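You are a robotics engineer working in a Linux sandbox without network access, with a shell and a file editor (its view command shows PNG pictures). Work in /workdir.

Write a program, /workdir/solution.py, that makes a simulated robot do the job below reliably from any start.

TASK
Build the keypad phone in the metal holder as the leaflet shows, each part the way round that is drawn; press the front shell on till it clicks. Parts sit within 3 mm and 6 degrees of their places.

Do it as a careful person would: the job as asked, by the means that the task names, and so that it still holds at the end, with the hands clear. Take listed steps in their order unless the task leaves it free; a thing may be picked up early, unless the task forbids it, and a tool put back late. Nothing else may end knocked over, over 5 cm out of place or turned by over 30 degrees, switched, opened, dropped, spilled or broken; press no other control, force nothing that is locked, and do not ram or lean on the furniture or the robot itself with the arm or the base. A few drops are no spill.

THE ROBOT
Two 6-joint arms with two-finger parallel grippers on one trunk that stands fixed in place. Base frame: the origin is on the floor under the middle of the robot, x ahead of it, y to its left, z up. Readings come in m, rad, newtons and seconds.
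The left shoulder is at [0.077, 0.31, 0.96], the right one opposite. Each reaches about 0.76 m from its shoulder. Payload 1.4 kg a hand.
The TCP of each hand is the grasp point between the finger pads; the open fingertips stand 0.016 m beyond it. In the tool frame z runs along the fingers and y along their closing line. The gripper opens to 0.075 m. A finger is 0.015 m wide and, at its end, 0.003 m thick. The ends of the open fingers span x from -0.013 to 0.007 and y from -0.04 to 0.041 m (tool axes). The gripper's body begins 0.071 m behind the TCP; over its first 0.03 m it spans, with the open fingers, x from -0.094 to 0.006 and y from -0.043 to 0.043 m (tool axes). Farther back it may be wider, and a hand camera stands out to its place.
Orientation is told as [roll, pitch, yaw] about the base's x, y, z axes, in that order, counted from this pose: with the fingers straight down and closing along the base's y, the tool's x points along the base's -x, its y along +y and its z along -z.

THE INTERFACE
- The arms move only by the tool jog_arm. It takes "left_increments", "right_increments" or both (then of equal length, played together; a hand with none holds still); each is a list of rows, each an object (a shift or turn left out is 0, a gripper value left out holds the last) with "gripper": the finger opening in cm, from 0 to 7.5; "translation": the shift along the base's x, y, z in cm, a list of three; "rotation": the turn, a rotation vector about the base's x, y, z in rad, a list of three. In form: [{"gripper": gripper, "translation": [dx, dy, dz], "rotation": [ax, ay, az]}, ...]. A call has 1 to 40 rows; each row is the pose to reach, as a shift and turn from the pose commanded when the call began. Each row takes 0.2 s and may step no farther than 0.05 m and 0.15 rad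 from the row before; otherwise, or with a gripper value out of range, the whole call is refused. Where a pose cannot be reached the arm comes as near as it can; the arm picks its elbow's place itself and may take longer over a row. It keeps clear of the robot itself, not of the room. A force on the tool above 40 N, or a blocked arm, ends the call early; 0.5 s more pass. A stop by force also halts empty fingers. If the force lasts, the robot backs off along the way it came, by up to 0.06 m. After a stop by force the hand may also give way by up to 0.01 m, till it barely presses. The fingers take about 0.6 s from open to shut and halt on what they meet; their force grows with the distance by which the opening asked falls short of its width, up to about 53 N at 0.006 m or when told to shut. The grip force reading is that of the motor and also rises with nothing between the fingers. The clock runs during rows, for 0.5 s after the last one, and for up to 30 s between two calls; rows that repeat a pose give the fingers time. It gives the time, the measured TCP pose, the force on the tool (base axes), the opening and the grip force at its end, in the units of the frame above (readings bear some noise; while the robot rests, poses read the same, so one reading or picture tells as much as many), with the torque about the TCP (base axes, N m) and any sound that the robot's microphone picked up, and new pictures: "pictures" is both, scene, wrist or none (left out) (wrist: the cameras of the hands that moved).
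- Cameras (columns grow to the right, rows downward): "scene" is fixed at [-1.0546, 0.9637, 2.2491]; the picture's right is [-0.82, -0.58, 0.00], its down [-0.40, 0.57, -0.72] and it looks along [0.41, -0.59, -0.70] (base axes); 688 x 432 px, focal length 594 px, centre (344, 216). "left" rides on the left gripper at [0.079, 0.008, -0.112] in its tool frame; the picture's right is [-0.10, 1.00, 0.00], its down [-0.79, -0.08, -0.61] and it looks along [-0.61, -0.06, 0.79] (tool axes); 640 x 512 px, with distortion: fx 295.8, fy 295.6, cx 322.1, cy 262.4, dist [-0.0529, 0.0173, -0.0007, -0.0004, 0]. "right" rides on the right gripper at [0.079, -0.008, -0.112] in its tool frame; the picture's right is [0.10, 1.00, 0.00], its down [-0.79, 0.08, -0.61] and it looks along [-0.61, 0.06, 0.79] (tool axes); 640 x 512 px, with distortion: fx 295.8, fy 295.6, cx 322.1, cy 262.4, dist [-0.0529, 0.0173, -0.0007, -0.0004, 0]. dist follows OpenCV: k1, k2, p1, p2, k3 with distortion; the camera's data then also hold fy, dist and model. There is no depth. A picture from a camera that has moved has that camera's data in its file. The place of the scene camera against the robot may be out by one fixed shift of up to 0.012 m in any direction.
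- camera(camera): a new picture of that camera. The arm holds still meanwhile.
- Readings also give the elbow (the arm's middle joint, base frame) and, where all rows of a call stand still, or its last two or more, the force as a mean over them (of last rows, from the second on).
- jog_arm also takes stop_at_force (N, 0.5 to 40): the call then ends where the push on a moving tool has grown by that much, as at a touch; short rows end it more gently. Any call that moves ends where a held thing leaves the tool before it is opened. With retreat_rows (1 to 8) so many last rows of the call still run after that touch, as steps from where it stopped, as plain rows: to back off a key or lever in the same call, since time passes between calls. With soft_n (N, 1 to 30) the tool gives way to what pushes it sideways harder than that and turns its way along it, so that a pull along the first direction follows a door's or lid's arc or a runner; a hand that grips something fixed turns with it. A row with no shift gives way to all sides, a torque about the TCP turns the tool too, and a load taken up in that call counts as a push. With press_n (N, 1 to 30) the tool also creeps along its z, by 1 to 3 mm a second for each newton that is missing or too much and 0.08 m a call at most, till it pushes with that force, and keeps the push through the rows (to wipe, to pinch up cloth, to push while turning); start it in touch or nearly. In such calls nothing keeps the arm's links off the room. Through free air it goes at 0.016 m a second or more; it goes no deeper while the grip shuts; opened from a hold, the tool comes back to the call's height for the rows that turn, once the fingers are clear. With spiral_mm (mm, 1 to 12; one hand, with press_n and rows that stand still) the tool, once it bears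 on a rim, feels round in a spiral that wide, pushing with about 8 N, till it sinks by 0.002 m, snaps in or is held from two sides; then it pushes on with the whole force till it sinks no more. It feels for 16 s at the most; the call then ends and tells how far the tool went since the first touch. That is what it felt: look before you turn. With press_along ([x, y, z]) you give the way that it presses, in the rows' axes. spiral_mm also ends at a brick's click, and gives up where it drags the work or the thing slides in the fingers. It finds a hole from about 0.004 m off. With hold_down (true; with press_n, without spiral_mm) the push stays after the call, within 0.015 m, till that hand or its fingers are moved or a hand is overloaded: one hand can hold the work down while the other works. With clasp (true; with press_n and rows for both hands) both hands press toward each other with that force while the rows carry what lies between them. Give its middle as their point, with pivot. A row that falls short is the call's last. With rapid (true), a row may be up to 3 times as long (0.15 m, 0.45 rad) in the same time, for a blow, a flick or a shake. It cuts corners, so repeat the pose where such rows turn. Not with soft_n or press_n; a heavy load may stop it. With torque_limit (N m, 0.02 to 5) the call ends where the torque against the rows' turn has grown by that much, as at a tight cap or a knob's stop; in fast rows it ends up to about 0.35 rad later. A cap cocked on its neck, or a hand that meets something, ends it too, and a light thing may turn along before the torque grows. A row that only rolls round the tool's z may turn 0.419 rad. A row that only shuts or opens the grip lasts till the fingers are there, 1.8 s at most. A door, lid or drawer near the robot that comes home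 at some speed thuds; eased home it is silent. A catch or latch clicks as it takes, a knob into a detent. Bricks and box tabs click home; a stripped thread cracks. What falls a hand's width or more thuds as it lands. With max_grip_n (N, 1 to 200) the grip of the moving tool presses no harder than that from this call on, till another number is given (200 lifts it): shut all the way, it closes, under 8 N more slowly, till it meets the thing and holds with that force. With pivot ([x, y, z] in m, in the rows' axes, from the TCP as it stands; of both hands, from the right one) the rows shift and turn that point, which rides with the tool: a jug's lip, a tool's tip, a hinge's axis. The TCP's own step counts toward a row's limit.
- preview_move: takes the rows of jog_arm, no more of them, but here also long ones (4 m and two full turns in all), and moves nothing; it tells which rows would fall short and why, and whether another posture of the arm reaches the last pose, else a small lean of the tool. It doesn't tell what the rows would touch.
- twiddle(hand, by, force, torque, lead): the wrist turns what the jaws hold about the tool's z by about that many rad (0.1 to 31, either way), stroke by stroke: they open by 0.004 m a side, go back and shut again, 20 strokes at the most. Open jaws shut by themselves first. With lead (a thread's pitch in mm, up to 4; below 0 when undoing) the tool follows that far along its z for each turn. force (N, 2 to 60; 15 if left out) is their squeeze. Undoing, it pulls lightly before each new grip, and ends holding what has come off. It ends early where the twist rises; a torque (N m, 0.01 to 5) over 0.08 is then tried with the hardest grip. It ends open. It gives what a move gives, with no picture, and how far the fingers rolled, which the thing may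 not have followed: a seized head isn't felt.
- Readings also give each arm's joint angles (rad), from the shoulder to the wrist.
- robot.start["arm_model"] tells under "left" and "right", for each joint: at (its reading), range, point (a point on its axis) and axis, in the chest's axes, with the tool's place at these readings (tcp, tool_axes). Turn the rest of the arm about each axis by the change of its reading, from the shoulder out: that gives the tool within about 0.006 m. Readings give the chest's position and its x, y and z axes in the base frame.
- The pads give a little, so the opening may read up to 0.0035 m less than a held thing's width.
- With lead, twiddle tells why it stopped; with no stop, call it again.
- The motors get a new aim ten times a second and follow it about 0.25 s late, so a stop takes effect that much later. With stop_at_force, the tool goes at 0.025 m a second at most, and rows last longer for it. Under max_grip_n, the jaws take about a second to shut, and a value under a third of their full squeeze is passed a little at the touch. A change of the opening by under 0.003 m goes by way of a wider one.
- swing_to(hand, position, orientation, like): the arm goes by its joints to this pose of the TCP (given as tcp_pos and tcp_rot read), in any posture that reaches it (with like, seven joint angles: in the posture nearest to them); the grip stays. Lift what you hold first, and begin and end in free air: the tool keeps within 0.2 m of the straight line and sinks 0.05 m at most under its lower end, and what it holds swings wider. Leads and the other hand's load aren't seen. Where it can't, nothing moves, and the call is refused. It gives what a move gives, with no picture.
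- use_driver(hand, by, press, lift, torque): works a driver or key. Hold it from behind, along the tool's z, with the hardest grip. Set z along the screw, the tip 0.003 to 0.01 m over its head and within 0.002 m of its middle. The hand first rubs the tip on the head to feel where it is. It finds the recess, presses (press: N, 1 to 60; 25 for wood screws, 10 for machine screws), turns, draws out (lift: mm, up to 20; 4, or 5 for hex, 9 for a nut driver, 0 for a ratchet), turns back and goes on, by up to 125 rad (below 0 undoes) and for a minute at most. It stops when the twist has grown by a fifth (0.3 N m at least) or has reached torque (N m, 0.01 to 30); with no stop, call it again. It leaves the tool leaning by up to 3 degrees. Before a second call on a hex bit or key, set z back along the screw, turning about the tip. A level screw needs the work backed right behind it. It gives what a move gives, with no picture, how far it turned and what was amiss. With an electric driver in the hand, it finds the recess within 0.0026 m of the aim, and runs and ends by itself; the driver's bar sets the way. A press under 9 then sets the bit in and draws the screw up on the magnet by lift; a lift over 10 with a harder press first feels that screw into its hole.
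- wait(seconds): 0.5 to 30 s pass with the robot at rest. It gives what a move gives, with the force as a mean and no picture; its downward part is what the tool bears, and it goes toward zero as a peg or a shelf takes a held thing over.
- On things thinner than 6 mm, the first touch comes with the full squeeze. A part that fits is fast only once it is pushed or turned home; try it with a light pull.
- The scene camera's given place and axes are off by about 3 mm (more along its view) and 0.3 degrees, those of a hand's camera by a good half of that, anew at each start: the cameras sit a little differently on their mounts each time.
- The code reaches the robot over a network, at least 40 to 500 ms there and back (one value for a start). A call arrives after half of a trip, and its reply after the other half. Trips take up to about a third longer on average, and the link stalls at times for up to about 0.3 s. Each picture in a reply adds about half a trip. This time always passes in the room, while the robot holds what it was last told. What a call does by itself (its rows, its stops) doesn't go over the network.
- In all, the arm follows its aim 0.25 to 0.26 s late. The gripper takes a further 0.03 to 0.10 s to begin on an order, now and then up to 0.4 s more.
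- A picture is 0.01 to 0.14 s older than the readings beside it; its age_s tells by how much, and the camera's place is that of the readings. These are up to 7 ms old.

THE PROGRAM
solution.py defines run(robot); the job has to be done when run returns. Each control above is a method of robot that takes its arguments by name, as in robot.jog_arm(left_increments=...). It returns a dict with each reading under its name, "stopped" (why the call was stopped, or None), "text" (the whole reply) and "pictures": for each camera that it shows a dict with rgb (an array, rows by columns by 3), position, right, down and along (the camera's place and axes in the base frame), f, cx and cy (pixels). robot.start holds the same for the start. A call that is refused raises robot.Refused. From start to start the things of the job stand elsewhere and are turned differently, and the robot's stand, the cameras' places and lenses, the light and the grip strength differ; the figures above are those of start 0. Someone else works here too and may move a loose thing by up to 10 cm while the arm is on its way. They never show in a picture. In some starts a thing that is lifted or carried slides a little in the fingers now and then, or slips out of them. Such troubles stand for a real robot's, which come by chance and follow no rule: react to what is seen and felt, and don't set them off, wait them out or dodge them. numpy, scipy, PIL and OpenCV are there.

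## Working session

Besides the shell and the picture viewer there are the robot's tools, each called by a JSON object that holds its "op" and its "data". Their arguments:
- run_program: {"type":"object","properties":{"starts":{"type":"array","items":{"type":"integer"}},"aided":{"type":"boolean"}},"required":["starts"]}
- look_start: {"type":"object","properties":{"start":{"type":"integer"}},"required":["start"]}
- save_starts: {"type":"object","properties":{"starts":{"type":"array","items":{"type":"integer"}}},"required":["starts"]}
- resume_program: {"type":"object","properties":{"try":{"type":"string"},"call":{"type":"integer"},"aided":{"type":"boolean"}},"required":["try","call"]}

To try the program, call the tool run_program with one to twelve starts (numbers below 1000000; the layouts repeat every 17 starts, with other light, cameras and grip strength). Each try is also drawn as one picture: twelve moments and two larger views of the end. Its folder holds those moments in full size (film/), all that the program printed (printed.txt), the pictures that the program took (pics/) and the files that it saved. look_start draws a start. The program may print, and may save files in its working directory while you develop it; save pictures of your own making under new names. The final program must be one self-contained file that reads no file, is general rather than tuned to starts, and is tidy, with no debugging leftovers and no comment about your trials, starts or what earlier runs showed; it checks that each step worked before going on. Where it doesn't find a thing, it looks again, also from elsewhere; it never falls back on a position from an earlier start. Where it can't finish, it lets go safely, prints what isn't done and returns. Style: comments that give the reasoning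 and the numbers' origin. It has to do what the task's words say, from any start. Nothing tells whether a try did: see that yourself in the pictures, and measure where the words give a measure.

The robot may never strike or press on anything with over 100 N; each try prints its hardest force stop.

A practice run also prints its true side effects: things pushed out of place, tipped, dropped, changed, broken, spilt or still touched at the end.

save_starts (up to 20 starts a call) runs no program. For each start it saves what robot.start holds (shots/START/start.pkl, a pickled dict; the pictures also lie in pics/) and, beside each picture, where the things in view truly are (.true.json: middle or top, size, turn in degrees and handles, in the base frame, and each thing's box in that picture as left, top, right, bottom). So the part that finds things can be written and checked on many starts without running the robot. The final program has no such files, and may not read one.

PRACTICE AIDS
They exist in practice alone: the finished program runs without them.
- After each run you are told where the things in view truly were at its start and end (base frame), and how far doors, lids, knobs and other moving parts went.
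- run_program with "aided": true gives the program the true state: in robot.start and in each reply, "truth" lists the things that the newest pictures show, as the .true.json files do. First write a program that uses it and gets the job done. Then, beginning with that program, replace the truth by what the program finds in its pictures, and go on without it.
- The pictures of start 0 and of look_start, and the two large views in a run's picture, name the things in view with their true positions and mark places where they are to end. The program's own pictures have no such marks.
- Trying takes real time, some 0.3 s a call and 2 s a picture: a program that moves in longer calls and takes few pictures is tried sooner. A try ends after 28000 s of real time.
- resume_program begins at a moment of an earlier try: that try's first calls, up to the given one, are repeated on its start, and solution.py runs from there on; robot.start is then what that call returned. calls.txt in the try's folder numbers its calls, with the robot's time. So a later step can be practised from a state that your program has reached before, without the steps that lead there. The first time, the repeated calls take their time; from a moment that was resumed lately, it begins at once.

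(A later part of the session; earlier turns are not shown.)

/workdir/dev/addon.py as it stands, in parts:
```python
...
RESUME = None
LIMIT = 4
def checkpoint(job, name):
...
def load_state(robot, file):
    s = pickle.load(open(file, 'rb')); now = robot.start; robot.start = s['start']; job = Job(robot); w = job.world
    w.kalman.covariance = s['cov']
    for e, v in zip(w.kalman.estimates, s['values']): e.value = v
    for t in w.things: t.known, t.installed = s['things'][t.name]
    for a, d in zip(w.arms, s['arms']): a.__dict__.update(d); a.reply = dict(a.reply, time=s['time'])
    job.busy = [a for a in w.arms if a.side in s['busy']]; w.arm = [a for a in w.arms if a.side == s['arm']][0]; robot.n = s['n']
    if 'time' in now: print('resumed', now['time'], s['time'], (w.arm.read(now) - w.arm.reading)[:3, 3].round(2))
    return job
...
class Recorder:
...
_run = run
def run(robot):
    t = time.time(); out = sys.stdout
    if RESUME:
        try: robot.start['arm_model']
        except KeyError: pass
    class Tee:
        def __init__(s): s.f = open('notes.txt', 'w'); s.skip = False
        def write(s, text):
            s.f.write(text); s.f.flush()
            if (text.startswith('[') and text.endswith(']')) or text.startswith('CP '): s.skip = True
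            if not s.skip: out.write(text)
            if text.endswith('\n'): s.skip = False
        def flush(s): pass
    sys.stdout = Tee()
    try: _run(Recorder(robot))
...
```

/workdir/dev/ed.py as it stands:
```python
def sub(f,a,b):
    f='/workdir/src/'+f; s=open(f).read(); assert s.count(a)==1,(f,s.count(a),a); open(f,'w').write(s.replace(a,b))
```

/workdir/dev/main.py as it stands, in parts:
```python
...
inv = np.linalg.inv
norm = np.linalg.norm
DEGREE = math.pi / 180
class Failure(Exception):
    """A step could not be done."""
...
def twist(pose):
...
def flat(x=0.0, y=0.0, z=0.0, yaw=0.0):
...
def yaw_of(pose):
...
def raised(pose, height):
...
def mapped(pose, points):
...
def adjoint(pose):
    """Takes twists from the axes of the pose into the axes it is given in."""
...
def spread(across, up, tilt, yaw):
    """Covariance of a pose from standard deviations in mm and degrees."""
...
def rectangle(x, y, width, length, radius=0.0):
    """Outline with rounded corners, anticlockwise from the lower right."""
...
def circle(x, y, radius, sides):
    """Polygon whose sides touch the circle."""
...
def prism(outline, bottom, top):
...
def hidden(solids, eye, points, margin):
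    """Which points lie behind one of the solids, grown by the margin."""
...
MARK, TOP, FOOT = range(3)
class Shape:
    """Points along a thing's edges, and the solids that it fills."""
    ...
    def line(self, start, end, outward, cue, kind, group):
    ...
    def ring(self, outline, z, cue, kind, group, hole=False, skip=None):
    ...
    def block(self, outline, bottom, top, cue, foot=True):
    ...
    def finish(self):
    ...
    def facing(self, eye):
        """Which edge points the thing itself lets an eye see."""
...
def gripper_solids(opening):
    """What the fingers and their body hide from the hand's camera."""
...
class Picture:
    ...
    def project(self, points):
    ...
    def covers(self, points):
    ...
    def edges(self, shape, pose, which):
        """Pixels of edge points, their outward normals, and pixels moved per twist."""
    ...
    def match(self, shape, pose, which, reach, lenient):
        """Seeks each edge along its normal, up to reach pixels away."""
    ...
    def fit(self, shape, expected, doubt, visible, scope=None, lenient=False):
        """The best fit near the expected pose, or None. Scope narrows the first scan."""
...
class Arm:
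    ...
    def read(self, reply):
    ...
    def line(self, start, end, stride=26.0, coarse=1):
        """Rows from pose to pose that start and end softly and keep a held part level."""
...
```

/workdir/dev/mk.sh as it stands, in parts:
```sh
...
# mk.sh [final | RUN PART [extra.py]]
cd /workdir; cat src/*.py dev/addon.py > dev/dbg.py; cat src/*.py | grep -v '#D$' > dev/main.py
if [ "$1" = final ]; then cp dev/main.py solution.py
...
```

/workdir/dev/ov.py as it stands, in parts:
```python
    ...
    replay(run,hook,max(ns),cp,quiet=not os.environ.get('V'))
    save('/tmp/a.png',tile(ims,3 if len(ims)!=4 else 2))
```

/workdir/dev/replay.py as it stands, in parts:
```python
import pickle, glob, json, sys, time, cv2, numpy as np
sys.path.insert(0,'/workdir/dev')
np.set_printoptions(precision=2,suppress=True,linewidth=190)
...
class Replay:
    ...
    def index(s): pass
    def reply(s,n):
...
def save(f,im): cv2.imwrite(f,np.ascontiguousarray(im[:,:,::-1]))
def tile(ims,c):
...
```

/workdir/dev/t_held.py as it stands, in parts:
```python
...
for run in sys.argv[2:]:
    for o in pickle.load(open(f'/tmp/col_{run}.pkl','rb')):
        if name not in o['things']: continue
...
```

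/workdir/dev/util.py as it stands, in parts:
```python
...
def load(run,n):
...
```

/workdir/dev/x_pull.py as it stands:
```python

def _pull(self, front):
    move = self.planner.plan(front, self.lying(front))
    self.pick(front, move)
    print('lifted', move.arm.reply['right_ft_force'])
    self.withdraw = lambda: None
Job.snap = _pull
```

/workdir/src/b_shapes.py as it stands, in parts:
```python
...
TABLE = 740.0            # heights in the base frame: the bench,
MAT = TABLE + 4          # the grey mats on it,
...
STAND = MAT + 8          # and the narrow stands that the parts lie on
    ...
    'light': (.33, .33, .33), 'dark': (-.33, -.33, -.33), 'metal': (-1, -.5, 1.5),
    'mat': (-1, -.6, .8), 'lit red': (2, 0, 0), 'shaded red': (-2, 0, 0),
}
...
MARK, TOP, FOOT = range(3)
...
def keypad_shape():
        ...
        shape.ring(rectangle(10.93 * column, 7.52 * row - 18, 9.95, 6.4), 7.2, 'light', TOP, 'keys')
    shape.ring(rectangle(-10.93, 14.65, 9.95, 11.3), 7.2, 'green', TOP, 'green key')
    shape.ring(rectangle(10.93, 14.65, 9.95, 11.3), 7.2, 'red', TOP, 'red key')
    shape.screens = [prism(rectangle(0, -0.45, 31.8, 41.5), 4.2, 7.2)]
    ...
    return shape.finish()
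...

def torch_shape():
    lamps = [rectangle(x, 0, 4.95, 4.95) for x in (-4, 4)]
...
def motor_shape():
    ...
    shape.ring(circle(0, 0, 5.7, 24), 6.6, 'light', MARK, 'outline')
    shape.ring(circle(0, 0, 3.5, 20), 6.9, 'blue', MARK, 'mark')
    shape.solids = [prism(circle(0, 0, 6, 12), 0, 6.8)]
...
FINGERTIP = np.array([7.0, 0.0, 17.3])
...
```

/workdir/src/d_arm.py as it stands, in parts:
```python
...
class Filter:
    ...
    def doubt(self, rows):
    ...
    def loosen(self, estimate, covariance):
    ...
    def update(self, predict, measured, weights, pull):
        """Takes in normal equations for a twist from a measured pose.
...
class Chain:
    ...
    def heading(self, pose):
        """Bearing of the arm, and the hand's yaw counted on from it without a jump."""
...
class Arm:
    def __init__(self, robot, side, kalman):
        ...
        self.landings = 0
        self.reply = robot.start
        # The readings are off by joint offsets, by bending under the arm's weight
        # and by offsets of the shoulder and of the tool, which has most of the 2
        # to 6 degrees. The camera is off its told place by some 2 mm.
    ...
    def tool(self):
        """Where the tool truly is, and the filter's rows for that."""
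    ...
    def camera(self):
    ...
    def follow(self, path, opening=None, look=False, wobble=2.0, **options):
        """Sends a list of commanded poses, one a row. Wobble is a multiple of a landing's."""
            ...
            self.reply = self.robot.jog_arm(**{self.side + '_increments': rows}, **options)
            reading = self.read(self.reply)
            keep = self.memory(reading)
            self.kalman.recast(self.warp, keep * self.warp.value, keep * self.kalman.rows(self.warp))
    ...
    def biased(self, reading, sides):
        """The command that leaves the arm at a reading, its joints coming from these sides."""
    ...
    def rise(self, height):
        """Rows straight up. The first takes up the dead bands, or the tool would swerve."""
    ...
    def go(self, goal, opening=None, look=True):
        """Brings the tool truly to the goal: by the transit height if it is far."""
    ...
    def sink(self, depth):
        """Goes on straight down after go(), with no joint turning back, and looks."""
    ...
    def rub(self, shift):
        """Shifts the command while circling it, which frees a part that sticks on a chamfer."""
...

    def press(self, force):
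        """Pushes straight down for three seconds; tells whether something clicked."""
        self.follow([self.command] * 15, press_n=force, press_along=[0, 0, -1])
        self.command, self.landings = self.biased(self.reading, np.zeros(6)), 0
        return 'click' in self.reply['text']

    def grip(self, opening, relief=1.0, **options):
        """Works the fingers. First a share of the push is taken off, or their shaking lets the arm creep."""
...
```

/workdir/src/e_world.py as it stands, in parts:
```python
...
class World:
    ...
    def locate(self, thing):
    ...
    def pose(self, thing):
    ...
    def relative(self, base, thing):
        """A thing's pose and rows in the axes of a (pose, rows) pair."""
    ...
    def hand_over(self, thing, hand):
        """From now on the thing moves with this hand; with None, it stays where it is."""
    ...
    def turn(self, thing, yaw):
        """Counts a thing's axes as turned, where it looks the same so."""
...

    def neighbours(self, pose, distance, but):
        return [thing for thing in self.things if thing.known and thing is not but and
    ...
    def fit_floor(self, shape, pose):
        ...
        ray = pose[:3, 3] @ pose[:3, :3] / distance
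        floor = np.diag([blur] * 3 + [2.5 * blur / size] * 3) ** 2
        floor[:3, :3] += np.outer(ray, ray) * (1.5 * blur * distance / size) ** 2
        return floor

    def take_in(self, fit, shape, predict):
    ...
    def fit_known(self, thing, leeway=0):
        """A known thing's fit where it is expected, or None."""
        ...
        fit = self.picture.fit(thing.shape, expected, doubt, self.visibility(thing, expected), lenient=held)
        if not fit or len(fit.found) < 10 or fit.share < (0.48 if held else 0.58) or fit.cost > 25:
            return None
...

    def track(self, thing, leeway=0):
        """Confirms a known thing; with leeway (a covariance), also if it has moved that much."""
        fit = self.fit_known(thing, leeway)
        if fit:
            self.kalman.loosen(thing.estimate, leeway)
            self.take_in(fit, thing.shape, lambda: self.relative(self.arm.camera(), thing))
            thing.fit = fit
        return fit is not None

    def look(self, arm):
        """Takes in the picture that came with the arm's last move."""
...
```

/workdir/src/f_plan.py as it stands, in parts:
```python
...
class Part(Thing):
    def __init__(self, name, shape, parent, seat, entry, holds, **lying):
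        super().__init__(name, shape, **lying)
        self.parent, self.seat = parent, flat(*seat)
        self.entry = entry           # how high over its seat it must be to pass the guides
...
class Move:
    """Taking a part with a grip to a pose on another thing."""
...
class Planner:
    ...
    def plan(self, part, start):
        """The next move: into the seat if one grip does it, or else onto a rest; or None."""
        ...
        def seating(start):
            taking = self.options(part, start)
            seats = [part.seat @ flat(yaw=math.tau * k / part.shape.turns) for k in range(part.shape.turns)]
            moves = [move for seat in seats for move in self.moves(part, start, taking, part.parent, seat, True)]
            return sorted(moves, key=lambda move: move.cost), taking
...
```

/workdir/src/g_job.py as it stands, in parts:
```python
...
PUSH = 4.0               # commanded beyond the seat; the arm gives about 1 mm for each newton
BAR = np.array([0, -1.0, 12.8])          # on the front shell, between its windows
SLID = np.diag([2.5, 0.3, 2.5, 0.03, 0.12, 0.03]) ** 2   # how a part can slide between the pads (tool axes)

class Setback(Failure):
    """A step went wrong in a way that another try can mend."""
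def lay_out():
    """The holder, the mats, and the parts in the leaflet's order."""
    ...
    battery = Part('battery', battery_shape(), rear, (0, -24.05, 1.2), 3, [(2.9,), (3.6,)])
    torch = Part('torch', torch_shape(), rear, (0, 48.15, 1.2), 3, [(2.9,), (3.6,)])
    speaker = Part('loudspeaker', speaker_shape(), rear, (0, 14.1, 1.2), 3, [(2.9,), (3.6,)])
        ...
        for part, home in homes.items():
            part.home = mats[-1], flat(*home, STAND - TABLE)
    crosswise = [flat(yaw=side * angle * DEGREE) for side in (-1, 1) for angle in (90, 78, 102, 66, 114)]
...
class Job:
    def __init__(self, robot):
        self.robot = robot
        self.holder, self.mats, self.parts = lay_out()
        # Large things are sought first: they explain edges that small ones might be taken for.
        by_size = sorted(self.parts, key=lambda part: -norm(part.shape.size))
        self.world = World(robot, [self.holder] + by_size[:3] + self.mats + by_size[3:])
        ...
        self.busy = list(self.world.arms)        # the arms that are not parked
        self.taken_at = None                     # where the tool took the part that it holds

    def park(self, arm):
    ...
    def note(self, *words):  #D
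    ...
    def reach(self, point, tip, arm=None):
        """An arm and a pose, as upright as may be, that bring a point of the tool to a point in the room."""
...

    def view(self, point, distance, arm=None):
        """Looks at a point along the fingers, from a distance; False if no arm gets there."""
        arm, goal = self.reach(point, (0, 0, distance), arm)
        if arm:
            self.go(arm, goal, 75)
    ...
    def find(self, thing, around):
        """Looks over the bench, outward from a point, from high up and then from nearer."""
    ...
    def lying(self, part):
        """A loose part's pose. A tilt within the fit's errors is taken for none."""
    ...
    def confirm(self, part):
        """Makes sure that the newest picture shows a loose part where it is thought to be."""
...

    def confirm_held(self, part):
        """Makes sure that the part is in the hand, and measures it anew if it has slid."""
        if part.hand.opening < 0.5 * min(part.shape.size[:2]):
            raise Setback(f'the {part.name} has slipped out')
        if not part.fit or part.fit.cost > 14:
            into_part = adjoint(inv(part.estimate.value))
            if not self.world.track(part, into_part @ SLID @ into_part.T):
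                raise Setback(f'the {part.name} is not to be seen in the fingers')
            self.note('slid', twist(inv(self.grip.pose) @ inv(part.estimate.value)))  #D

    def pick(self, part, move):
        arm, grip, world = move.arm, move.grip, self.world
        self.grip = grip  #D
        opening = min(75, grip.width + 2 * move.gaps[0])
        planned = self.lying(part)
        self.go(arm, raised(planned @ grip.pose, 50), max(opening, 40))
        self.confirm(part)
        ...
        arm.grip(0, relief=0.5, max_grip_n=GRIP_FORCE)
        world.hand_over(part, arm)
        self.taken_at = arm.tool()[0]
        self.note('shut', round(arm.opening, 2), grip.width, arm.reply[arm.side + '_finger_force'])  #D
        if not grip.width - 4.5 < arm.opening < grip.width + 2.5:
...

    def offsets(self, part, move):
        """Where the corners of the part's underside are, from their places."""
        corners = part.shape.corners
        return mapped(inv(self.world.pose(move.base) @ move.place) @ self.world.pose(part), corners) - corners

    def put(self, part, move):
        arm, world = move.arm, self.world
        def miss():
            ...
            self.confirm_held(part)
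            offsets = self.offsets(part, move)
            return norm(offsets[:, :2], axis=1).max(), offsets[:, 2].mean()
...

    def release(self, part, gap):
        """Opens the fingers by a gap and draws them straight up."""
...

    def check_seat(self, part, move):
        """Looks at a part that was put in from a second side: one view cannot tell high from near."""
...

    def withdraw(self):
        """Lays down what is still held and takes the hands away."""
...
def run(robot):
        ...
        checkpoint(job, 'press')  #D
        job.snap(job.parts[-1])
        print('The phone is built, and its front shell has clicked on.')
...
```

{"op": "resume_program", "data": {"try": "015_start19", "call": 313}}

```text
start 19: the program ran to its end; ended at 995 s after 0 calls; force stops 0; side effects: none; picture: runs/016_start19/film.png
truly, at the start (base frame, m): rear shell middle [0.445, -0.077, 0.759], turned -68.0 degrees; small battery middle [0.322, 0.137, 0.755], turned 85.0 degrees; loudspeaker middle [0.401, 0.131, 0.755], turned -5.0 degrees; rear camera middle [0.456, 0.126, 0.755], turned -95.0 degrees; vibration motor middle [0.511, 0.122, 0.755], turned -95.0 degrees; torch module middle [0.464, 0.04, 0.755], turned -5.0 degrees; main board middle [0.335, -0.215, 0.754], turned -88.0 degrees; display module middle [0.319, -0.31, 0.754], turned 92.0 degrees; earpiece middle [0.394, -0.307, 0.754], turned -88.0 degrees; keypad middle [0.474, -0.304, 0.756], turned -88.0 degrees; front shell middle [0.49, -0.211, 0.75], turned -88.0 degrees; parts rest middle [0.417, -0.261, 0.746], turned -88.0 degrees; mended phone middle [0.355, -0.41, 0.748], turned -86.0 degrees; boxed charger middle [0.495, -0.41, 0.749], turned -95.0 degrees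; brown mailer left inner wall middle [0.355, -0.531, 0.741], turned to -0.0 degrees (shut 90.0, open 0.0); parts rest middle [0.408, 0.085, 0.746], turned -95.0 degrees
truly, at the end (base frame, m): rear shell middle [0.405, -0.07, 0.756], turned -90.0 degrees; small battery middle [0.381, -0.07, 0.755], turned -90.0 degrees; loudspeaker middle [0.42, -0.07, 0.755], turned 90.0 degrees; rear camera middle [0.438, -0.06, 0.755], turned -90.0 degrees; vibration motor middle [0.438, -0.08, 0.755], turned -101.0 degrees; torch module middle [0.453, -0.07, 0.755], turned -90.0 degrees; display module middle [0.426, -0.069, 0.762], turned -90.0 degrees; keypad middle [0.377, -0.07, 0.764], turned -90.0 degrees; front shell middle [0.405, -0.07, 0.761], turned -90.0 degrees; parts rest middle [0.408, 0.085, 0.746], turned -95.0 degrees; parts rest middle [0.417, -0.261, 0.746], turned -88.0 degrees; leaflet middle [0.699, -0.07, 0.873], turned -91.0 degrees; mended phone middle [0.355, -0.41, 0.748], turned -86.0 degrees; boxed charger middle [0.495, -0.41, 0.749], turned -95.0 degrees
truly, parts that move: brown mailer left inner wall turns from 90 (shut) to 0 (open) degrees: -0 at the start, -0 to -0 on the way, -0 at the end; brown mailer left wall top turns from 90 (shut) to 0 (open) degrees: -0 at the start, -0 to -0 on the way, -0 at the end; brown mailer left front ear turns from 90 (shut) to 0 (open) degrees: -0 at the start, -0 to -0 on the way, -0 at the end; brown mailer left outer wall turns from 90 (shut) to 0 (open) degrees: -0 at the start, -0 to -0 on the way, -0 at the end
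ll last):
  File "solution.py", line 1677, in run
    try: _run(Recorder(robot))
         ~~~~^^^^^^^^^^^^^^^^^
  File "solution.py", line 1609, in run
    job = Job(robot)
  File "solution.py", line 1306, in __init__
    self.world = World(robot, [self.holder] + by_size[:3] + self.mats + by_size[3:])
                 ~~~~~^^^^^^^^^^^^^^^^^^^^^^^^^^^^^^^^^^^^^^^^^^^^^^^^^^^^^^^^^^^^^^
  File "solution.py", line 922, in __init__
    self.arms = [Arm(robot, side, self.kalman) for side in ('left', 'right')]
                 ~~~^^^^^^^^^^^^^^^^^^^^^^^^^^
  File "solution.py", line 747, in __init__
    data = robot.start['pictures'][side]
           ~~~~~~~~~~~~~~~~~~~~~~~^^^^^^
KeyError: 'left'

real seconds 0
```

```bash
cd /workdir; python - <<'EOF'
s=open('dev/addon.py').read()
s=s.replace("now = robot.start; robot.start","now = robot.__dict__.get('now', robot.start); robot.start")
s=s.replace('''    if RESUME:
        try: robot.start['arm_model']
        except KeyError: pass
''','''    rec = Recorder(robot)
    if RESUME: rec.now, rec.start = rec.start, pickle.load(open(RESUME, 'rb'))['start']
''').replace("_run(Recorder(robot))","_run(rec)")
open('dev/addon.py','w').write(s)
EOF
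bash dev/mk.sh 015_start19 press dev/x_pull.py
```

```text
CP press call 313
```

{"op": "resume_program", "data": {"try": "015_start19", "call": 313}}

```text
start 19: the program ran to its end; ended at 1017 s after 9 calls; force stops 0; side effects: keypad front is still touched; picture: runs/017_start19/film.png
truly, at the start (base frame, m): rear shell middle [0.445, -0.077, 0.759], turned -68.0 degrees; small battery middle [0.322, 0.137, 0.755], turned 85.0 degrees; loudspeaker middle [0.401, 0.131, 0.755], turned -5.0 degrees; rear camera middle [0.456, 0.126, 0.755], turned -95.0 degrees; vibration motor middle [0.511, 0.122, 0.755], turned -95.0 degrees; torch module middle [0.464, 0.04, 0.755], turned -5.0 degrees; main board middle [0.335, -0.215, 0.754], turned -88.0 degrees; display module middle [0.319, -0.31, 0.754], turned 92.0 degrees; earpiece middle [0.394, -0.307, 0.754], turned -88.0 degrees; keypad middle [0.474, -0.304, 0.756], turned -88.0 degrees; front shell middle [0.49, -0.211, 0.75], turned -88.0 degrees; parts rest middle [0.417, -0.261, 0.746], turned -88.0 degrees; mended phone middle [0.355, -0.41, 0.748], turned -86.0 degrees; boxed charger middle [0.495, -0.41, 0.749], turned -95.0 degrees; brown mailer left inner wall middle [0.355, -0.531, 0.741], turned to -0.0 degrees (shut 90.0, open 0.0); parts rest middle [0.408, 0.085, 0.746], turned -95.0 degrees
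truly, at the end (base frame, m): rear shell middle [0.404, -0.071, 0.775], turned -90.0 degrees; display module middle [0.424, -0.07, 0.781], turned -90.0 degrees; keypad middle [0.375, -0.07, 0.783], turned -90.0 degrees; front shell middle [0.404, -0.071, 0.779], turned -90.0 degrees; parts rest middle [0.408, 0.085, 0.746], turned -95.0 degrees; parts rest middle [0.417, -0.261, 0.746], turned -88.0 degrees; leaflet middle [0.699, -0.07, 0.873], turned -91.0 degrees; mended phone middle [0.355, -0.41, 0.748], turned -86.0 degrees; boxed charger middle [0.495, -0.41, 0.749], turned -95.0 degrees
truly, parts that move: brown mailer left inner wall turns from 90 (shut) to 0 (open) degrees: -0 at the start, -0 to -0 on the way, -0 at the end
resumed 994.4 994.4 lifted The phone is built, and its front shell has clicked on.
real seconds 24
```

```bash
cd /workdir; cat > /tmp/e3.py <<'EOF'
import sys; sys.path.insert(0,'/workdir/dev')
from ed import sub
sub('b_shapes.py',"'mat': (-1, -.6, .8), 'lit red'","'mat': (-1, -.6, .8), 'navy': (-1, -.4, .7), 'lit red'")
sub('b_shapes.py',"6.9, 'blue', MARK","6.9, 'navy', MARK")
sub('d_arm.py','''    def press(self, force):
        """Pushes straight down for three seconds; tells whether something clicked."""
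        self.follow([self.command] * 15, press_n=force, press_along=[0, 0, -1])
        self.command, self.landings = self.biased(self.reading, np.zeros(6)), 0
        return 'click' in self.reply['text']

''','')
sub('d_arm.py','''        self.reply = robot.start
''','''        self.reply = robot.start
        self.clicked = False         # whether a catch was heard during a move
''')
sub('d_arm.py','''            reading = self.read(self.reply)
            keep''','''            self.clicked |= 'snap' in self.reply['text'] or 'click' in self.reply['text']
            reading = self.read(self.reply)
            keep''')
sub('e_world.py',"np.outer(ray, ray) * (1.5 * blur * distance / size) ** 2","np.outer(ray, ray) * ((1.5 + (45 / size) ** 2) * blur * distance / size) ** 2")
sub('e_world.py','''        floor = np.diag([blur] * 3 + [2.5 * blur / size] * 3) ** 2
''','''        floor = np.diag([blur] * 3 + [2.5 * blur / size] * 3) ** 2
        # A small thing's size in the picture errs alike every time, so it tells little of its distance.
''')
sub('e_world.py',"(0.48 if held else 0.58)","(0.35 if held else 0.58)")
sub('e_world.py','''        fit = self.fit_known(thing, leeway)
        if fit:
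            self.kalman.loosen(thing.estimate, leeway)
            self.take_in(fit, thing.shape, lambda: self.relative(self.arm.camera(), thing))
            thing.fit = fit
        return fit is not None
''','''        fit = self.fit_known(thing, leeway)
        if not fit or fit.share < least:
            return False
        self.kalman.loosen(thing.estimate, leeway)
        self.take_in(fit, thing.shape, lambda: self.relative(self.arm.camera(), thing))
        thing.fit = fit
        return True
''')
sub('e_world.py','def track(self, thing, leeway=0):','def track(self, thing, leeway=0, least=0):')
sub('e_world.py','''    def neighbours(self''','''    def pin(self, thing, base, place, play):
        """Takes in that a thing is at a place on a base, within a play (a covariance)."""
        self.kalman.update(lambda: self.relative(self.locate(base), thing), place, inv(play), np.zeros(6))

    def neighbours(self''')

s=open('/workdir/src/g_job.py').read()
a=s.index('    def confirm_held'); b=s.index('    def pick(')
s=s[:a]+'''    def confirm_held(self, part):
        """Makes sure that the part is in the hand, and measures it anew if it has slid."""
        if part.hand.opening < 0.5 * min(part.shape.size[:2]):
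            raise Setback(f'the {part.name} has slipped out')
        share = part.fit.share if part.fit and part.fit.cost < 14 else 0
        into_part = adjoint(inv(part.estimate.value))
        # It counts as slid only if it fits clearly better elsewhere.
        if share < 0.8 and self.world.track(part, into_part @ SLID @ into_part.T, max(0.62, share + 0.18)):
            slide = twist(self.hold.grip.pose @ part.estimate.value)
            # Of a small part the picture cannot tell whether it slid toward the camera.
            self.is_firm = norm(part.shape.size) > 30 and norm(slide[:3]) < 4 and norm(slide[3:]) < 8 * DEGREE
            self.note('slid', slide, share, self.is_firm)  #D
        if not part.fit:
            raise Setback(f'the {part.name} is not to be seen in the fingers')

'''+s[b:]
open('/workdir/src/g_job.py','w').write(s)
sub('g_job.py',"        self.grip = grip  #D\n","")
sub('g_job.py','''        world.hand_over(part, arm)
        self.taken_at = arm.tool()[0]
''','''        self.hold, self.is_firm, self.taken_from = move, True, self.lying(part)
        world.hand_over(part, arm)
''')
sub('g_job.py','''        self.taken_at = None                     # where the tool took the part that it holds
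''','''        self.hold = self.taken_from = None       # the last part's move, and where the part lay
        self.is_firm = False                     # whether it is still held as it was taken
''')
sub('g_job.py',"SLID = np.diag([2.5, 0.3, 2.5, 0.03, 0.12, 0.03]) ** 2","SLID = np.diag([2.5, 0.3, 2.5, 0.03, 0.15, 0.03]) ** 2")
s=open('/workdir/src/g_job.py').read()
a=s.index('    def put('); b=s.index('    def release(')
s=s[:a]+'''    def miss(self, part, move):
        """How far the held part's worst corner is aside of its place, and how high the part is."""
        self.confirm_held(part)
        if move.seating and not self.is_firm:
            raise Setback(f'the {part.name} has slid in the fingers')
        offsets = self.offsets(part, move)
        self.note('at', offsets.mean(0), norm(offsets[:, :2], axis=1).max().round(2), np.sqrt(np.diag(self.world.kalman.doubt(self.world.relative(self.world.locate(move.base), part)[1]))[:3]), move.arm.reply[move.arm.side + '_ft_force'])  #D
        return norm(offsets[:, :2], axis=1).max(), offsets[:, 2].mean()

    def carry(self, part, move, height):
        """Brings the held part to a height over its place."""
        self.go(move.arm, raised(self.world.pose(move.base) @ move.place @ inv(part.estimate.value), height))
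        return self.miss(part, move)

    def lay_down(self, part, move):
        """Sets the held part down on a stand."""
        self.carry(part, move, 15)
        for attempt in range(8):
            aside, height = self.carry(part, move, 3)
            # A stand is 0.7 times as wide as its part.
            tolerance = (0.15 + 0.01 * attempt) * min(*part.shape.size[:2], 15) + 0.3
            if aside < tolerance:
                move.arm.sink(height + PUSH)
                self.look(move.arm)
                self.confirm_held(part)
                # The touch tells its height, and with that its distance from the camera.
                self.world.pin(part, move.base, move.place, spread(50, 0.3, 50, 50))
                if self.miss(part, move)[0] < 1.3 * tolerance:
                    return self.release(part, move.gaps[1])
        raise Setback(f'the {part.name} does not come down on its stand')

    def insert(self, part, move):
        """Sets the held part into its seat. Each try begins above the guides."""
        arm, world = move.arm, self.world
        arm.clicked = False

        def is_down(limit):
            world.kalman.loosen(move.base.estimate, spread(0.08, 0.01, 0.01, 0.05))     # it has play too
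            self.look(arm)
            if arm.clicked and part is self.front:
                return True
            aside, height = self.miss(part, move)
            return height < limit and aside < 1

        hover = part.entry + 1.5
        self.carry(part, move, hover + 16)
        self.carry(part, move, hover + 4)
        for attempt in range(12):
            aside, height = self.carry(part, move, hover)
            if aside > 0.6 + 0.06 * attempt:
                continue
            arm.sink(height + (2 * PUSH if part is self.front else PUSH))
            self.note('sunk')  #D
            if is_down(1.0):
                break
            offset = world.pose(move.base)[:3, :3] @ move.place[:3, :3] @ self.offsets(part, move).mean(0)
            if norm(offset[:2]) < 1.8:
                arm.rub(-np.r_[offset[:2], 2])
                self.note('rubbed')  #D
                # Below the chamfer, what holds it up is the fingertips: it will drop the rest.
                if is_down(np.clip(part.entry - 1.3, 1, 3)):
                    break
        else:
            raise Setback(f'the {part.name} does not go into its place')
        self.release(part, move.gaps[1])

'''+s[b:]
a=s.index('    def check_seat('); b=s.index('    def withdraw(')
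s=s[:a]+'''    def seat_near(self, part):
        """Of the seats that are the same to a part, the one it is nearest to; and its corners' offsets."""
        return min(((seat, self.offsets(part, part.parent, seat)) for seat in part.seats), key=lambda pair: norm(pair[1]))

    def check_seat(self, part):
        """Looks at a part that was put in from more nearly above: one view cannot tell high from near."""
        world = self.world
        self.view(world.pose(part)[:3, 3], 45, world.arm, ahead=30)
        self.confirm(part)
        seat, offsets = self.seat_near(part)
        self.note('SEAT', part.name, offsets.mean(0), norm(offsets[:, :2], axis=1).max().round(2), offsets[:, 2])  #D
        # The front shell may still ride on its catches.
        if norm(offsets[:, :2], axis=1).max() > 1.3 or offsets[:, 2].max() > (3.5 if part is self.front else 1.25):
            return False
        # From here on it is a landmark for its base, within the pocket's play.
        size = norm(part.shape.size[:2])
        world.kalman.loosen(part.estimate, spread(0.1, 0.2, 20 / size, 10 / size))
        world.pin(part, part.parent, seat, spread(0.3, 2 if part is self.front else 0.2, 15 / size, 40 / size))
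        return True

    def way_back(self, part):
        """The move that lays the held part down again: where it lay, or from the phone onto its stand."""
        arm, grip, gap = self.hold.arm, self.hold.grip, self.hold.gaps[0]
        place = inv(self.world.pose(self.holder)) @ self.taken_from
        moves = [Move(arm, grip, (gap, gap), self.holder, place, False, math.inf)]
        mat, home = part.home
        if mat.known and part is not self.rear and (np.abs(place[:2, 3]) < self.rear.shape.size[:2] / 2).all():
            for quarter in range(4):
                turned = home @ flat(yaw=quarter * math.pi / 2)
                moves += self.planner.moves(part, self.taken_from, {(arm, grip): (0, gap)}, mat, turned, False)
        return min(moves, key=lambda move: move.cost)

    def recover(self, part):
        """After a setback: what is still held is laid down again, and the hand goes up."""
        arm = part.hand or self.world.arm
        if part.hand and arm.opening > 0.5 * min(part.shape.size[:2]):
            back = self.way_back(part)
            try:
                return self.lay_down(part, back)
            except (Setback, Stopped):
                # Sight has failed; the tool goes to where it would be with the part as it was taken.
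                for height in (15, 5, 1) if arm.opening > 0.5 * min(part.shape.size[:2]) else ():
                    self.go(arm, raised(self.world.pose(back.base) @ back.place @ back.grip.pose, height))
        if part.hand:
            self.release(part, 2.5)
        else:
            arm.follow(arm.rise(25), look=True)
            self.look(arm)

    def advance(self, part):
        """Takes a part one move further: onto a stand for a new grip, or into its seat."""
        mat, home = part.home
        if part is self.motor and mat.known:         # it is round, but laid out square to its mat
            self.world.turn(part, yaw_of(inv(self.world.pose(part)) @ self.world.pose(mat)))
        move = self.planner.plan(part, self.lying(part))
        if move is None:
            part.known = False
            raise Setback(f'no grip on the {part.name} takes it to its seat')
        self.note('PLAN', part.name, move.arm.side, 'lean', round(move.grip.lean / DEGREE), 'tip', move.grip.tip, 'width', move.grip.width, 'gaps', move.gaps, 'to', move.base.name, round(yaw_of(move.place) / DEGREE), 'yaw', round(move.arm.chain.heading(self.lying(part) @ move.grip.pose)[1] / DEGREE), 'cost', round(move.cost, 1))  #D
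        move.grip.cost += 0.7        # should this fail, other grips get their turn
        self.pick(part, move)
        if not self.is_firm:
            raise Setback(f'the {part.name} has slid in the fingers')
        if move.seating:
            self.insert(part, move)
        else:
            self.lay_down(part, move)

    def install(self, part):
        for _ in range(14):
            try:
                mat, home = part.home
                self.find(part, self.world.pose(part)[:3, 3] if part.estimate.value[2, 3] else
                          (self.world.pose(mat) @ home)[:3, 3])
                if np.abs(self.seat_near(part)[1]).max() < 4:
                    # A front shell that has clicked must not be lifted: the whole phone would come along.
                    if self.check_seat(part) or (part is self.front and self.world.arm.clicked):
                        part.installed = True
                        return
                    print(f'Trying again: the {part.name} is not down in its seat.')
                self.advance(part)
            except (Setback, Stopped) as setback:
                print(f'Trying again: {setback}.')
                self.setbacks = getattr(self, 'setbacks', 0) + 1  #D
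                if self.setbacks > LIMIT: raise Failure('too many setbacks')  #D
                self.recover(part)
        raise Failure(f'the {part.name} could not be fitted')

    def snap(self):
        """Unless it clicked when it was pushed on, presses the front shell with the shut fingertips."""
        world, front = self.world, self.front
        if any(arm.clicked for arm in world.arms):
            return
        arm, goal = self.reach(mapped(world.pose(front), BAR), FINGERTIP)
        if arm is None:
            raise Failure('the front shell is out of reach')
        hold = inv(world.pose(front)) @ goal
        for depth in (12, 22, 32):       # each mm gives 0.5 to 1 N
            for height in (25, 8, 3, 3, 3, 3):
                self.go(arm, raised(world.pose(front) @ hold, height), 0)
                self.confirm(front)
                miss = mapped(inv(world.pose(front)) @ arm.tool()[0], FINGERTIP) - BAR
                self.note('over', miss)  #D
                if height == 3 and norm(miss[:2]) < 2:
                    break
            arm.sink(miss[2] + depth)
            self.note('PRESS', depth, arm.clicked, arm.reply[arm.side + '_ft_force'], mapped(inv(world.pose(front)) @ arm.tool()[0], FINGERTIP) - BAR)  #D
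            world.kalman.loosen(front.estimate, spread(0.3, 1.5, 1, 0.3))
            arm.follow(arm.rise(25), look=True)
            self.look(arm)
            self.note('after', twist(inv(world.pose(front.parent) @ front.seats[0]) @ world.pose(front)))  #D
            if arm.clicked:
                return
        raise Failure('the front shell does not click')

'''+s[b:]
s=s.replace('''    def offsets(self, part, move):
        """Where the corners of the part's underside are, from their places."""
        corners = part.shape.corners
        return mapped(inv(self.world.pose(move.base) @ move.place) @ self.world.pose(part), corners) - corners
''','''    def offsets(self, part, base, place):
        """Where the corners of the part's underside are, from their places."""
        corners = part.shape.corners
        return mapped(inv(self.world.pose(base) @ place) @ self.world.pose(part), corners) - corners
''').replace("self.offsets(part, move)","self.offsets(part, move.base, move.place)").replace("job.snap(job.parts[-1])","job.snap()")
open('/workdir/src/g_job.py','w').write(s)
sub('g_job.py','''        self.holder, self.mats, self.parts = lay_out()
''','''        self.holder, self.mats, self.parts = lay_out()
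        self.rear, self.motor, self.front = (self.parts[k] for k in (0, 4, -1))
''')
sub('g_job.py',"part.home = mats[-1], flat(*home, STAND - TABLE)","part.home = mats[-1], flat(*home, (MAT if part is front else STAND) - TABLE)")
sub('g_job.py','''    def view(self, point, distance, arm=None):
        """Looks at a point along the fingers, from a distance; False if no arm gets there."""
        arm, goal = self.reach(point, (0, 0, distance), arm)
''','''    def view(self, point, distance, arm=None, ahead=0):
        """Looks at a point along the fingers, or with the hand so far ahead of it; False if no arm gets there."""
        arm, goal = self.reach(point, (ahead, 0, distance), arm)
''')
sub('f_plan.py',"self.parent, self.seat = parent, flat(*seat)","self.parent = parent\n        self.seats = [flat(*seat, math.tau * k / shape.turns) for k in range(shape.turns)]")
sub('f_plan.py','''            seats = [part.seat @ flat(yaw=math.tau * k / part.shape.turns) for k in range(part.shape.turns)]
            moves = [move for seat in seats for''','''            moves = [move for seat in part.seats for''')
sub('g_job.py',"(torch_shape(), rear".replace("(torch_shape()","torch_shape()")+", (0, 48.15, 1.2)","torch_shape(), rear, (0, 48.15, 1.2)")
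EOF
python /tmp/e3.py; sed -i 's/^LIMIT = 4/LIMIT = 6/' dev/addon.py; bash dev/mk.sh; cd dev; for p in motor torch; do python t_held.py $p 015_start19 015_start63 & done; wait; for p in "rear camera" loudspeaker; do python t_held.py "$p" 015_start19 015_start63 & done; wait; grep -n "\.seat\b" ../src/*.py
```

```text
torch 13 share min/10%/median [0.57 0.7  0.82] found [23.  26.8 32. ]
motor 31 share min/10%/median [0.16 0.22 0.94] found [ 5.  7. 29.]
loudspeaker 10 share min/10%/median [0.59 0.78 0.92] found [44.  57.5 66.5]
rear camera 15 share min/10%/median [0.76 0.81 0.94] found [26.  27.6 33. ]
```

```bash
cd /workdir; cat > /tmp/e4.py <<'EOF'
import sys; sys.path.insert(0,'/workdir/dev')
from ed import sub
sub('g_job.py',"        arm.clicked = False\n\n","\n")
sub('g_job.py',"if arm.clicked and part is self.front:","if part is self.front and self.has_clicked():")
sub('g_job.py',"(part is self.front and self.world.arm.clicked)","(part is self.front and self.has_clicked())")
sub('g_job.py',"        if any(arm.clicked for arm in world.arms):","        if self.has_clicked():")
sub('g_job.py',"            if arm.clicked:\n","            if self.has_clicked():\n")
sub('g_job.py',"    def install(self, part):\n","""    def has_clicked(self):
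        return any(arm.clicked for arm in self.world.arms)

    def install(self, part):
        for arm in self.world.arms:
            arm.clicked = False
""")
EOF
python /tmp/e4.py; bash dev/mk.sh; cd dev; V=1 python ov.py 015_start63 motor 110 motor 5 | tail -4 | cut -c1-200; cat > t_seat.py <<'EOF'
"""t_seat.py RUN name:n ... : overlays of a strict refit"""
import sys,os; from replay import *; from dbg import *
ims=[]; P={p.name:p for p in lay_out()[2]}
for a in sys.argv[1:]:
    run,name,n=a.split(':'); C={o['n']:o for o in pickle.load(open(f'/tmp/col_{run}.pkl','rb'))}; o=C[int(n)]; name=[k for k in P if k.startswith(name.replace('_',' '))][0]; s=P[name].shape
    p,held,inst,sh=o['things'][name]; q=inv(o['cam'])@p; pic=Picture(dict(o['data'],rgb=cv2.imread(o['file'])[:,:,::-1]))
    def visible(q):
        pts=mapped(q,s.points); v=s.facing(inv(q)[:3,3])&pic.covers(pts); pts*=1-2/norm(pts,axis=1,keepdims=True)
        v&=~hidden(gripper_solids(o['opening']),o['mount'][:3,3],mapped(o['mount'],pts),1.5)
        for k,(pp,*_) in o['things'].items():
            if k!=name and k in P: f=inv(pp)@o['cam']; v&=~hidden(P[k].shape.solids,f[:3,3],mapped(f,pts),.4)
        return np.flatnonzero(v)
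    f=pic.fit(s,q,spread(.5,.5,1.5,1),visible,lenient=held or bool(os.environ.get('L'))); q=f.pose
    print(name,n,round(f.share,2),{k:round(float(v),2) for k,v in f.shares.items()})
    u=pic.project(q[:3,3][None]+q[:3,2]*3)[0].round().astype(int); h=int(max(11,norm(s.size[:2])*.6)*296/norm(q[:3,3]))+1; W=480; k=W/(2*h)
    im=np.pad(pic.rgb,((h,h),(h,h),(0,0)))[u[1]:u[1]+2*h,u[0]:u[0]+2*h]; im=cv2.resize(np.clip(255*(im/255)**.8,0,255).astype(np.uint8),(W,W),interpolation=cv2.INTER_CUBIC)
    for i in visible(q):
        v=np.round((pic.project(mapped(q,s.points[i:i+1]))[0]-u+h+.5)*k-.5).astype(int); cv2.circle(im,tuple(v.tolist()),1,(0,255,0) if i in f.found else (255,0,255),-1)
    ims.append(im)
save('/tmp/a.png',tile(ims,3))
EOF
R=015_start19; python t_seat.py $R:keypad:293 $R:keypad:288 $R:loud:104 $R:display:271 $R:front:313 $R:earp:231
```

```text
[106 324s l] go [ -19.19    1.36 -106.34] | front :0.96/0 left m:0.98/0
[106 324s l] found motor [498.21 289.62 752.24] 38.6 0.5 {'outline': np.float64(0.7916666666666666), 'mark': np.float64(1.0)} | front :0.96/0 left m:0.98/0 motor:0.89/0
Trying again: no grip on the motor takes it to its seat.
diverged at 109: {'max_grip_n', 'left_increments'} vs {'left_increments'}
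keypad 293 0.8 {'outline': 0.67, 'keys': 0.93, 'green key': 0.89, 'red key': 0.22}
keypad 288 0.9 {'outline': 0.72, 'keys': 0.98, 'green key': 0.78, 'red key': 0.86}
loudspeaker 104 0.86 {'outline': 0.7, 'mark': 1.0}
display 271 0.92 {'outline': 0.71, 'screen': 1.0, 'flex': 1.0}
front shell 313 0.86 {'outline': 0.83, 'screen window': 0.78, 'key window': 1.0, 'slot': 1.0}
earpiece 231 0.81 {'outline': 0.7, 'mark': 1.0}Traceback (most recent call last):
  File "/workdir/dev/ov.py", line 35, in <module>
    save('/tmp/a.png',tile(ims,3 if len(ims)!=4 else 2))
                      ~~~~^^^^^^^^^^^^^^^^^^^^^^^^^^^^^
  File "/workdir/dev/replay.py", line 59, in tile
    h=max(i.shape[0] for i in ims); w=max(i.shape[1] for i in ims); r=(len(ims)+c-1)//c
ValueError: max() iterable argument is empty
```

View /tmp/a.png

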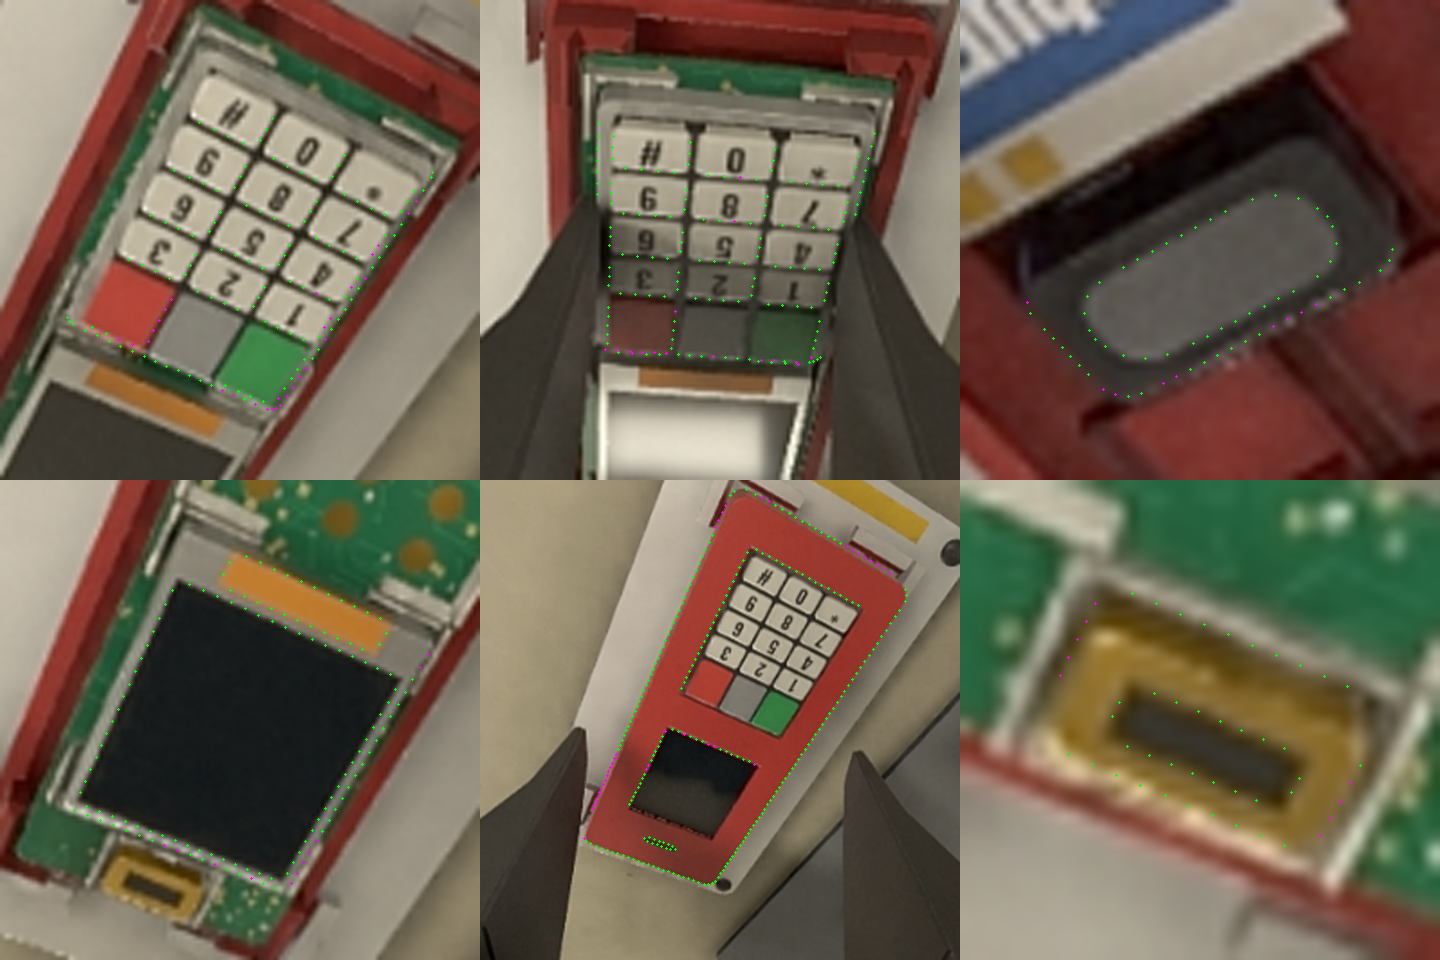

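```bash
cd /workdir/dev; V=1 python ov.py 015_start63 motor 110 motor 5 2>&1 | head -8 | cut -c1-200; cat > t_var.py <<'EOF'
import sys,os; from replay import *; from dbg import *
def kp(w,l,y,kind,z=7.2):
    shape = Shape(36, 46, 4.2)
    shape.block(rectangle(0, 0, 36.05, 46.15, 2), 0, 4.2, 'light', foot=False)
    for column, row in itertools.product((-1, 0, 1), range(4)):
        shape.ring(rectangle(10.93 * column, 7.52 * row - 18, 9.95, 6.4), 7.2, 'light', TOP, 'keys')
    for nm,cue,sx in (('g','green',-1),('r','red',1)):
        o=rectangle(sx*10.93,y,w,l)
        for k,side in enumerate('RTLB'):
            a,b=o[k],o[(k+1)%4]; out=np.array([b[1]-a[1],a[0]-b[0],0])/norm(b-a); shape.line((*a,z),(*b,z),out,cue,kind,nm+side)
    shape.screens = [prism(rectangle(0, -0.45, 31.8, 41.5), 4.2, 7.2)]
    return shape.finish()
s=kp(9.95,11.3,14.65,MARK); E={}
for run in ('015_start19','015_start63'):
  for o in pickle.load(open(f'/tmp/col_{run}.pkl','rb'))[::2]:
    if 'keypad' not in o['things']: continue
    p,held,inst,sh=o['things']['keypad']; q=inv(o['cam'])@p
    if not sh or norm(q[:3,3])>230: continue
    pic=Picture(dict(o['data'],rgb=cv2.imread(o['file'])[:,:,::-1]))
    def visible(q,m=2):
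        pts=mapped(q,s.points); v=s.facing(inv(q)[:3,3])&pic.covers(pts)&(s.group<m)
        return np.flatnonzero(v&~hidden(gripper_solids(o['opening']),o['mount'][:3,3],mapped(o['mount'],pts),1.5))
    f=pic.fit(s,q,spread(.5,.5,1.5,1),visible)
    if not f: continue
    w,t,st=pic.match(s,f.pose,visible(f.pose,99),2.5,False); px,nr,rate=pic.edges(s,f.pose,w); e=((t-px)*nr).sum(1)/((nr[:,None]@rate[:,:,:3])[:,0]*s.outward[w]).sum(1)
    front=((inv(f.pose)[:3,3]-s.points[w])*s.outward[w]).sum(1)>0
    for g,ee,fr in zip(s.group[w],e,front): E.setdefault((s.groups[g],'facing' if fr else 'away'),[]).append(ee)
for k in sorted(E): print(k,len(E[k]),np.percentile(E[k],[25,50,75]))
EOF
python t_var.py
```

```text
resumed 0.0 305.0 [-73.3 124.9 160.2]
[102 305s l] PLAN motor left lean 10 tip 2.9 width 12.0 gaps (4.5, 4.5) to rear shell 0 yaw 0 cost 0.8 | 
[103 313s l] go [53.8   0.63 -0.08] | holder:1.00/0 front :1.00/1 left m:0.95/1
[103 313s l] found motor [497.69 289.33 752.82] 51.4 0.2 {'outline': np.float64(0.9166666666666666), 'mark': np.float64(1.0)} | holder:1.00/0 front :1.00/1 left m:0.95/1 motor:0.95/0
Trying again: the motor is not where it was.
Trying again: no grip on the motor takes it to its seat.
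[106 324s l] go [ -19.19    1.36 -106.34] | front :0.96/0 left m:0.98/0
[106 324s l] found motor [498.21 289.62 752.24] 38.6 0.5 {'outline': np.float64(0.7916666666666666), 'mark': np.float64(1.0)} | front :0.96/0 left m:0.98/0 motor:0.89/0
('gB', 'facing') 59 [1.   1.14 1.36]
('gL', 'away') 115 [-0.08  0.29  0.45]
('gR', 'away') 3 [0.52 1.07 1.07]
('gR', 'facing') 101 [-0.25  0.59  0.72]
('gT', 'away') 91 [0.09 1.04 1.13]
('keys', 'away') 1970 [-0.03  0.09  0.17]
('outline', 'away') 797 [-0.77 -0.35  0.06]
('rB', 'facing') 47 [1.05 1.11 1.22]
('rL', 'away') 92 [0.63 0.93 1.06]
('rL', 'facing') 5 [0.83 0.83 0.98]
('rR', 'away') 42 [-0.55 -0.08 -0.02]
('rR', 'facing') 45 [-0.09 -0.    0.04]
('rT', 'away') 39 [-0.41  0.19  0.32]
```

```bash
cd /workdir; cat > /tmp/e5.py <<'EOF'
import sys; sys.path.insert(0,'/workdir/dev')
from ed import sub
sub('b_shapes.py',"rectangle(-10.93, 14.65, 9.95, 11.3), 7.2, 'green', TOP","rectangle(-10.55, 14.25, 10.85, 12.7), 7.2, 'green', MARK")
sub('b_shapes.py',"rectangle(10.93, 14.65, 9.95, 11.3), 7.2, 'red', TOP","rectangle(10.55, 14.25, 10.85, 12.7), 7.2, 'red', MARK")
EOF
python /tmp/e5.py; bash dev/mk.sh; cd dev; R=015_start19; python t_seat.py $R:keypad:293 $R:keypad:288 $R:keypad:274
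```

```text
keypad 293 0.86 {'outline': 0.67, 'keys': 0.93, 'green key': 0.95, 'red key': 0.91}
keypad 288 0.89 {'outline': 0.67, 'keys': 0.98, 'green key': 0.86, 'red key': 0.86}
keypad 274 0.97 {'outline': 1.0, 'keys': 0.96, 'green key': 1.0, 'red key': 0.91}
```

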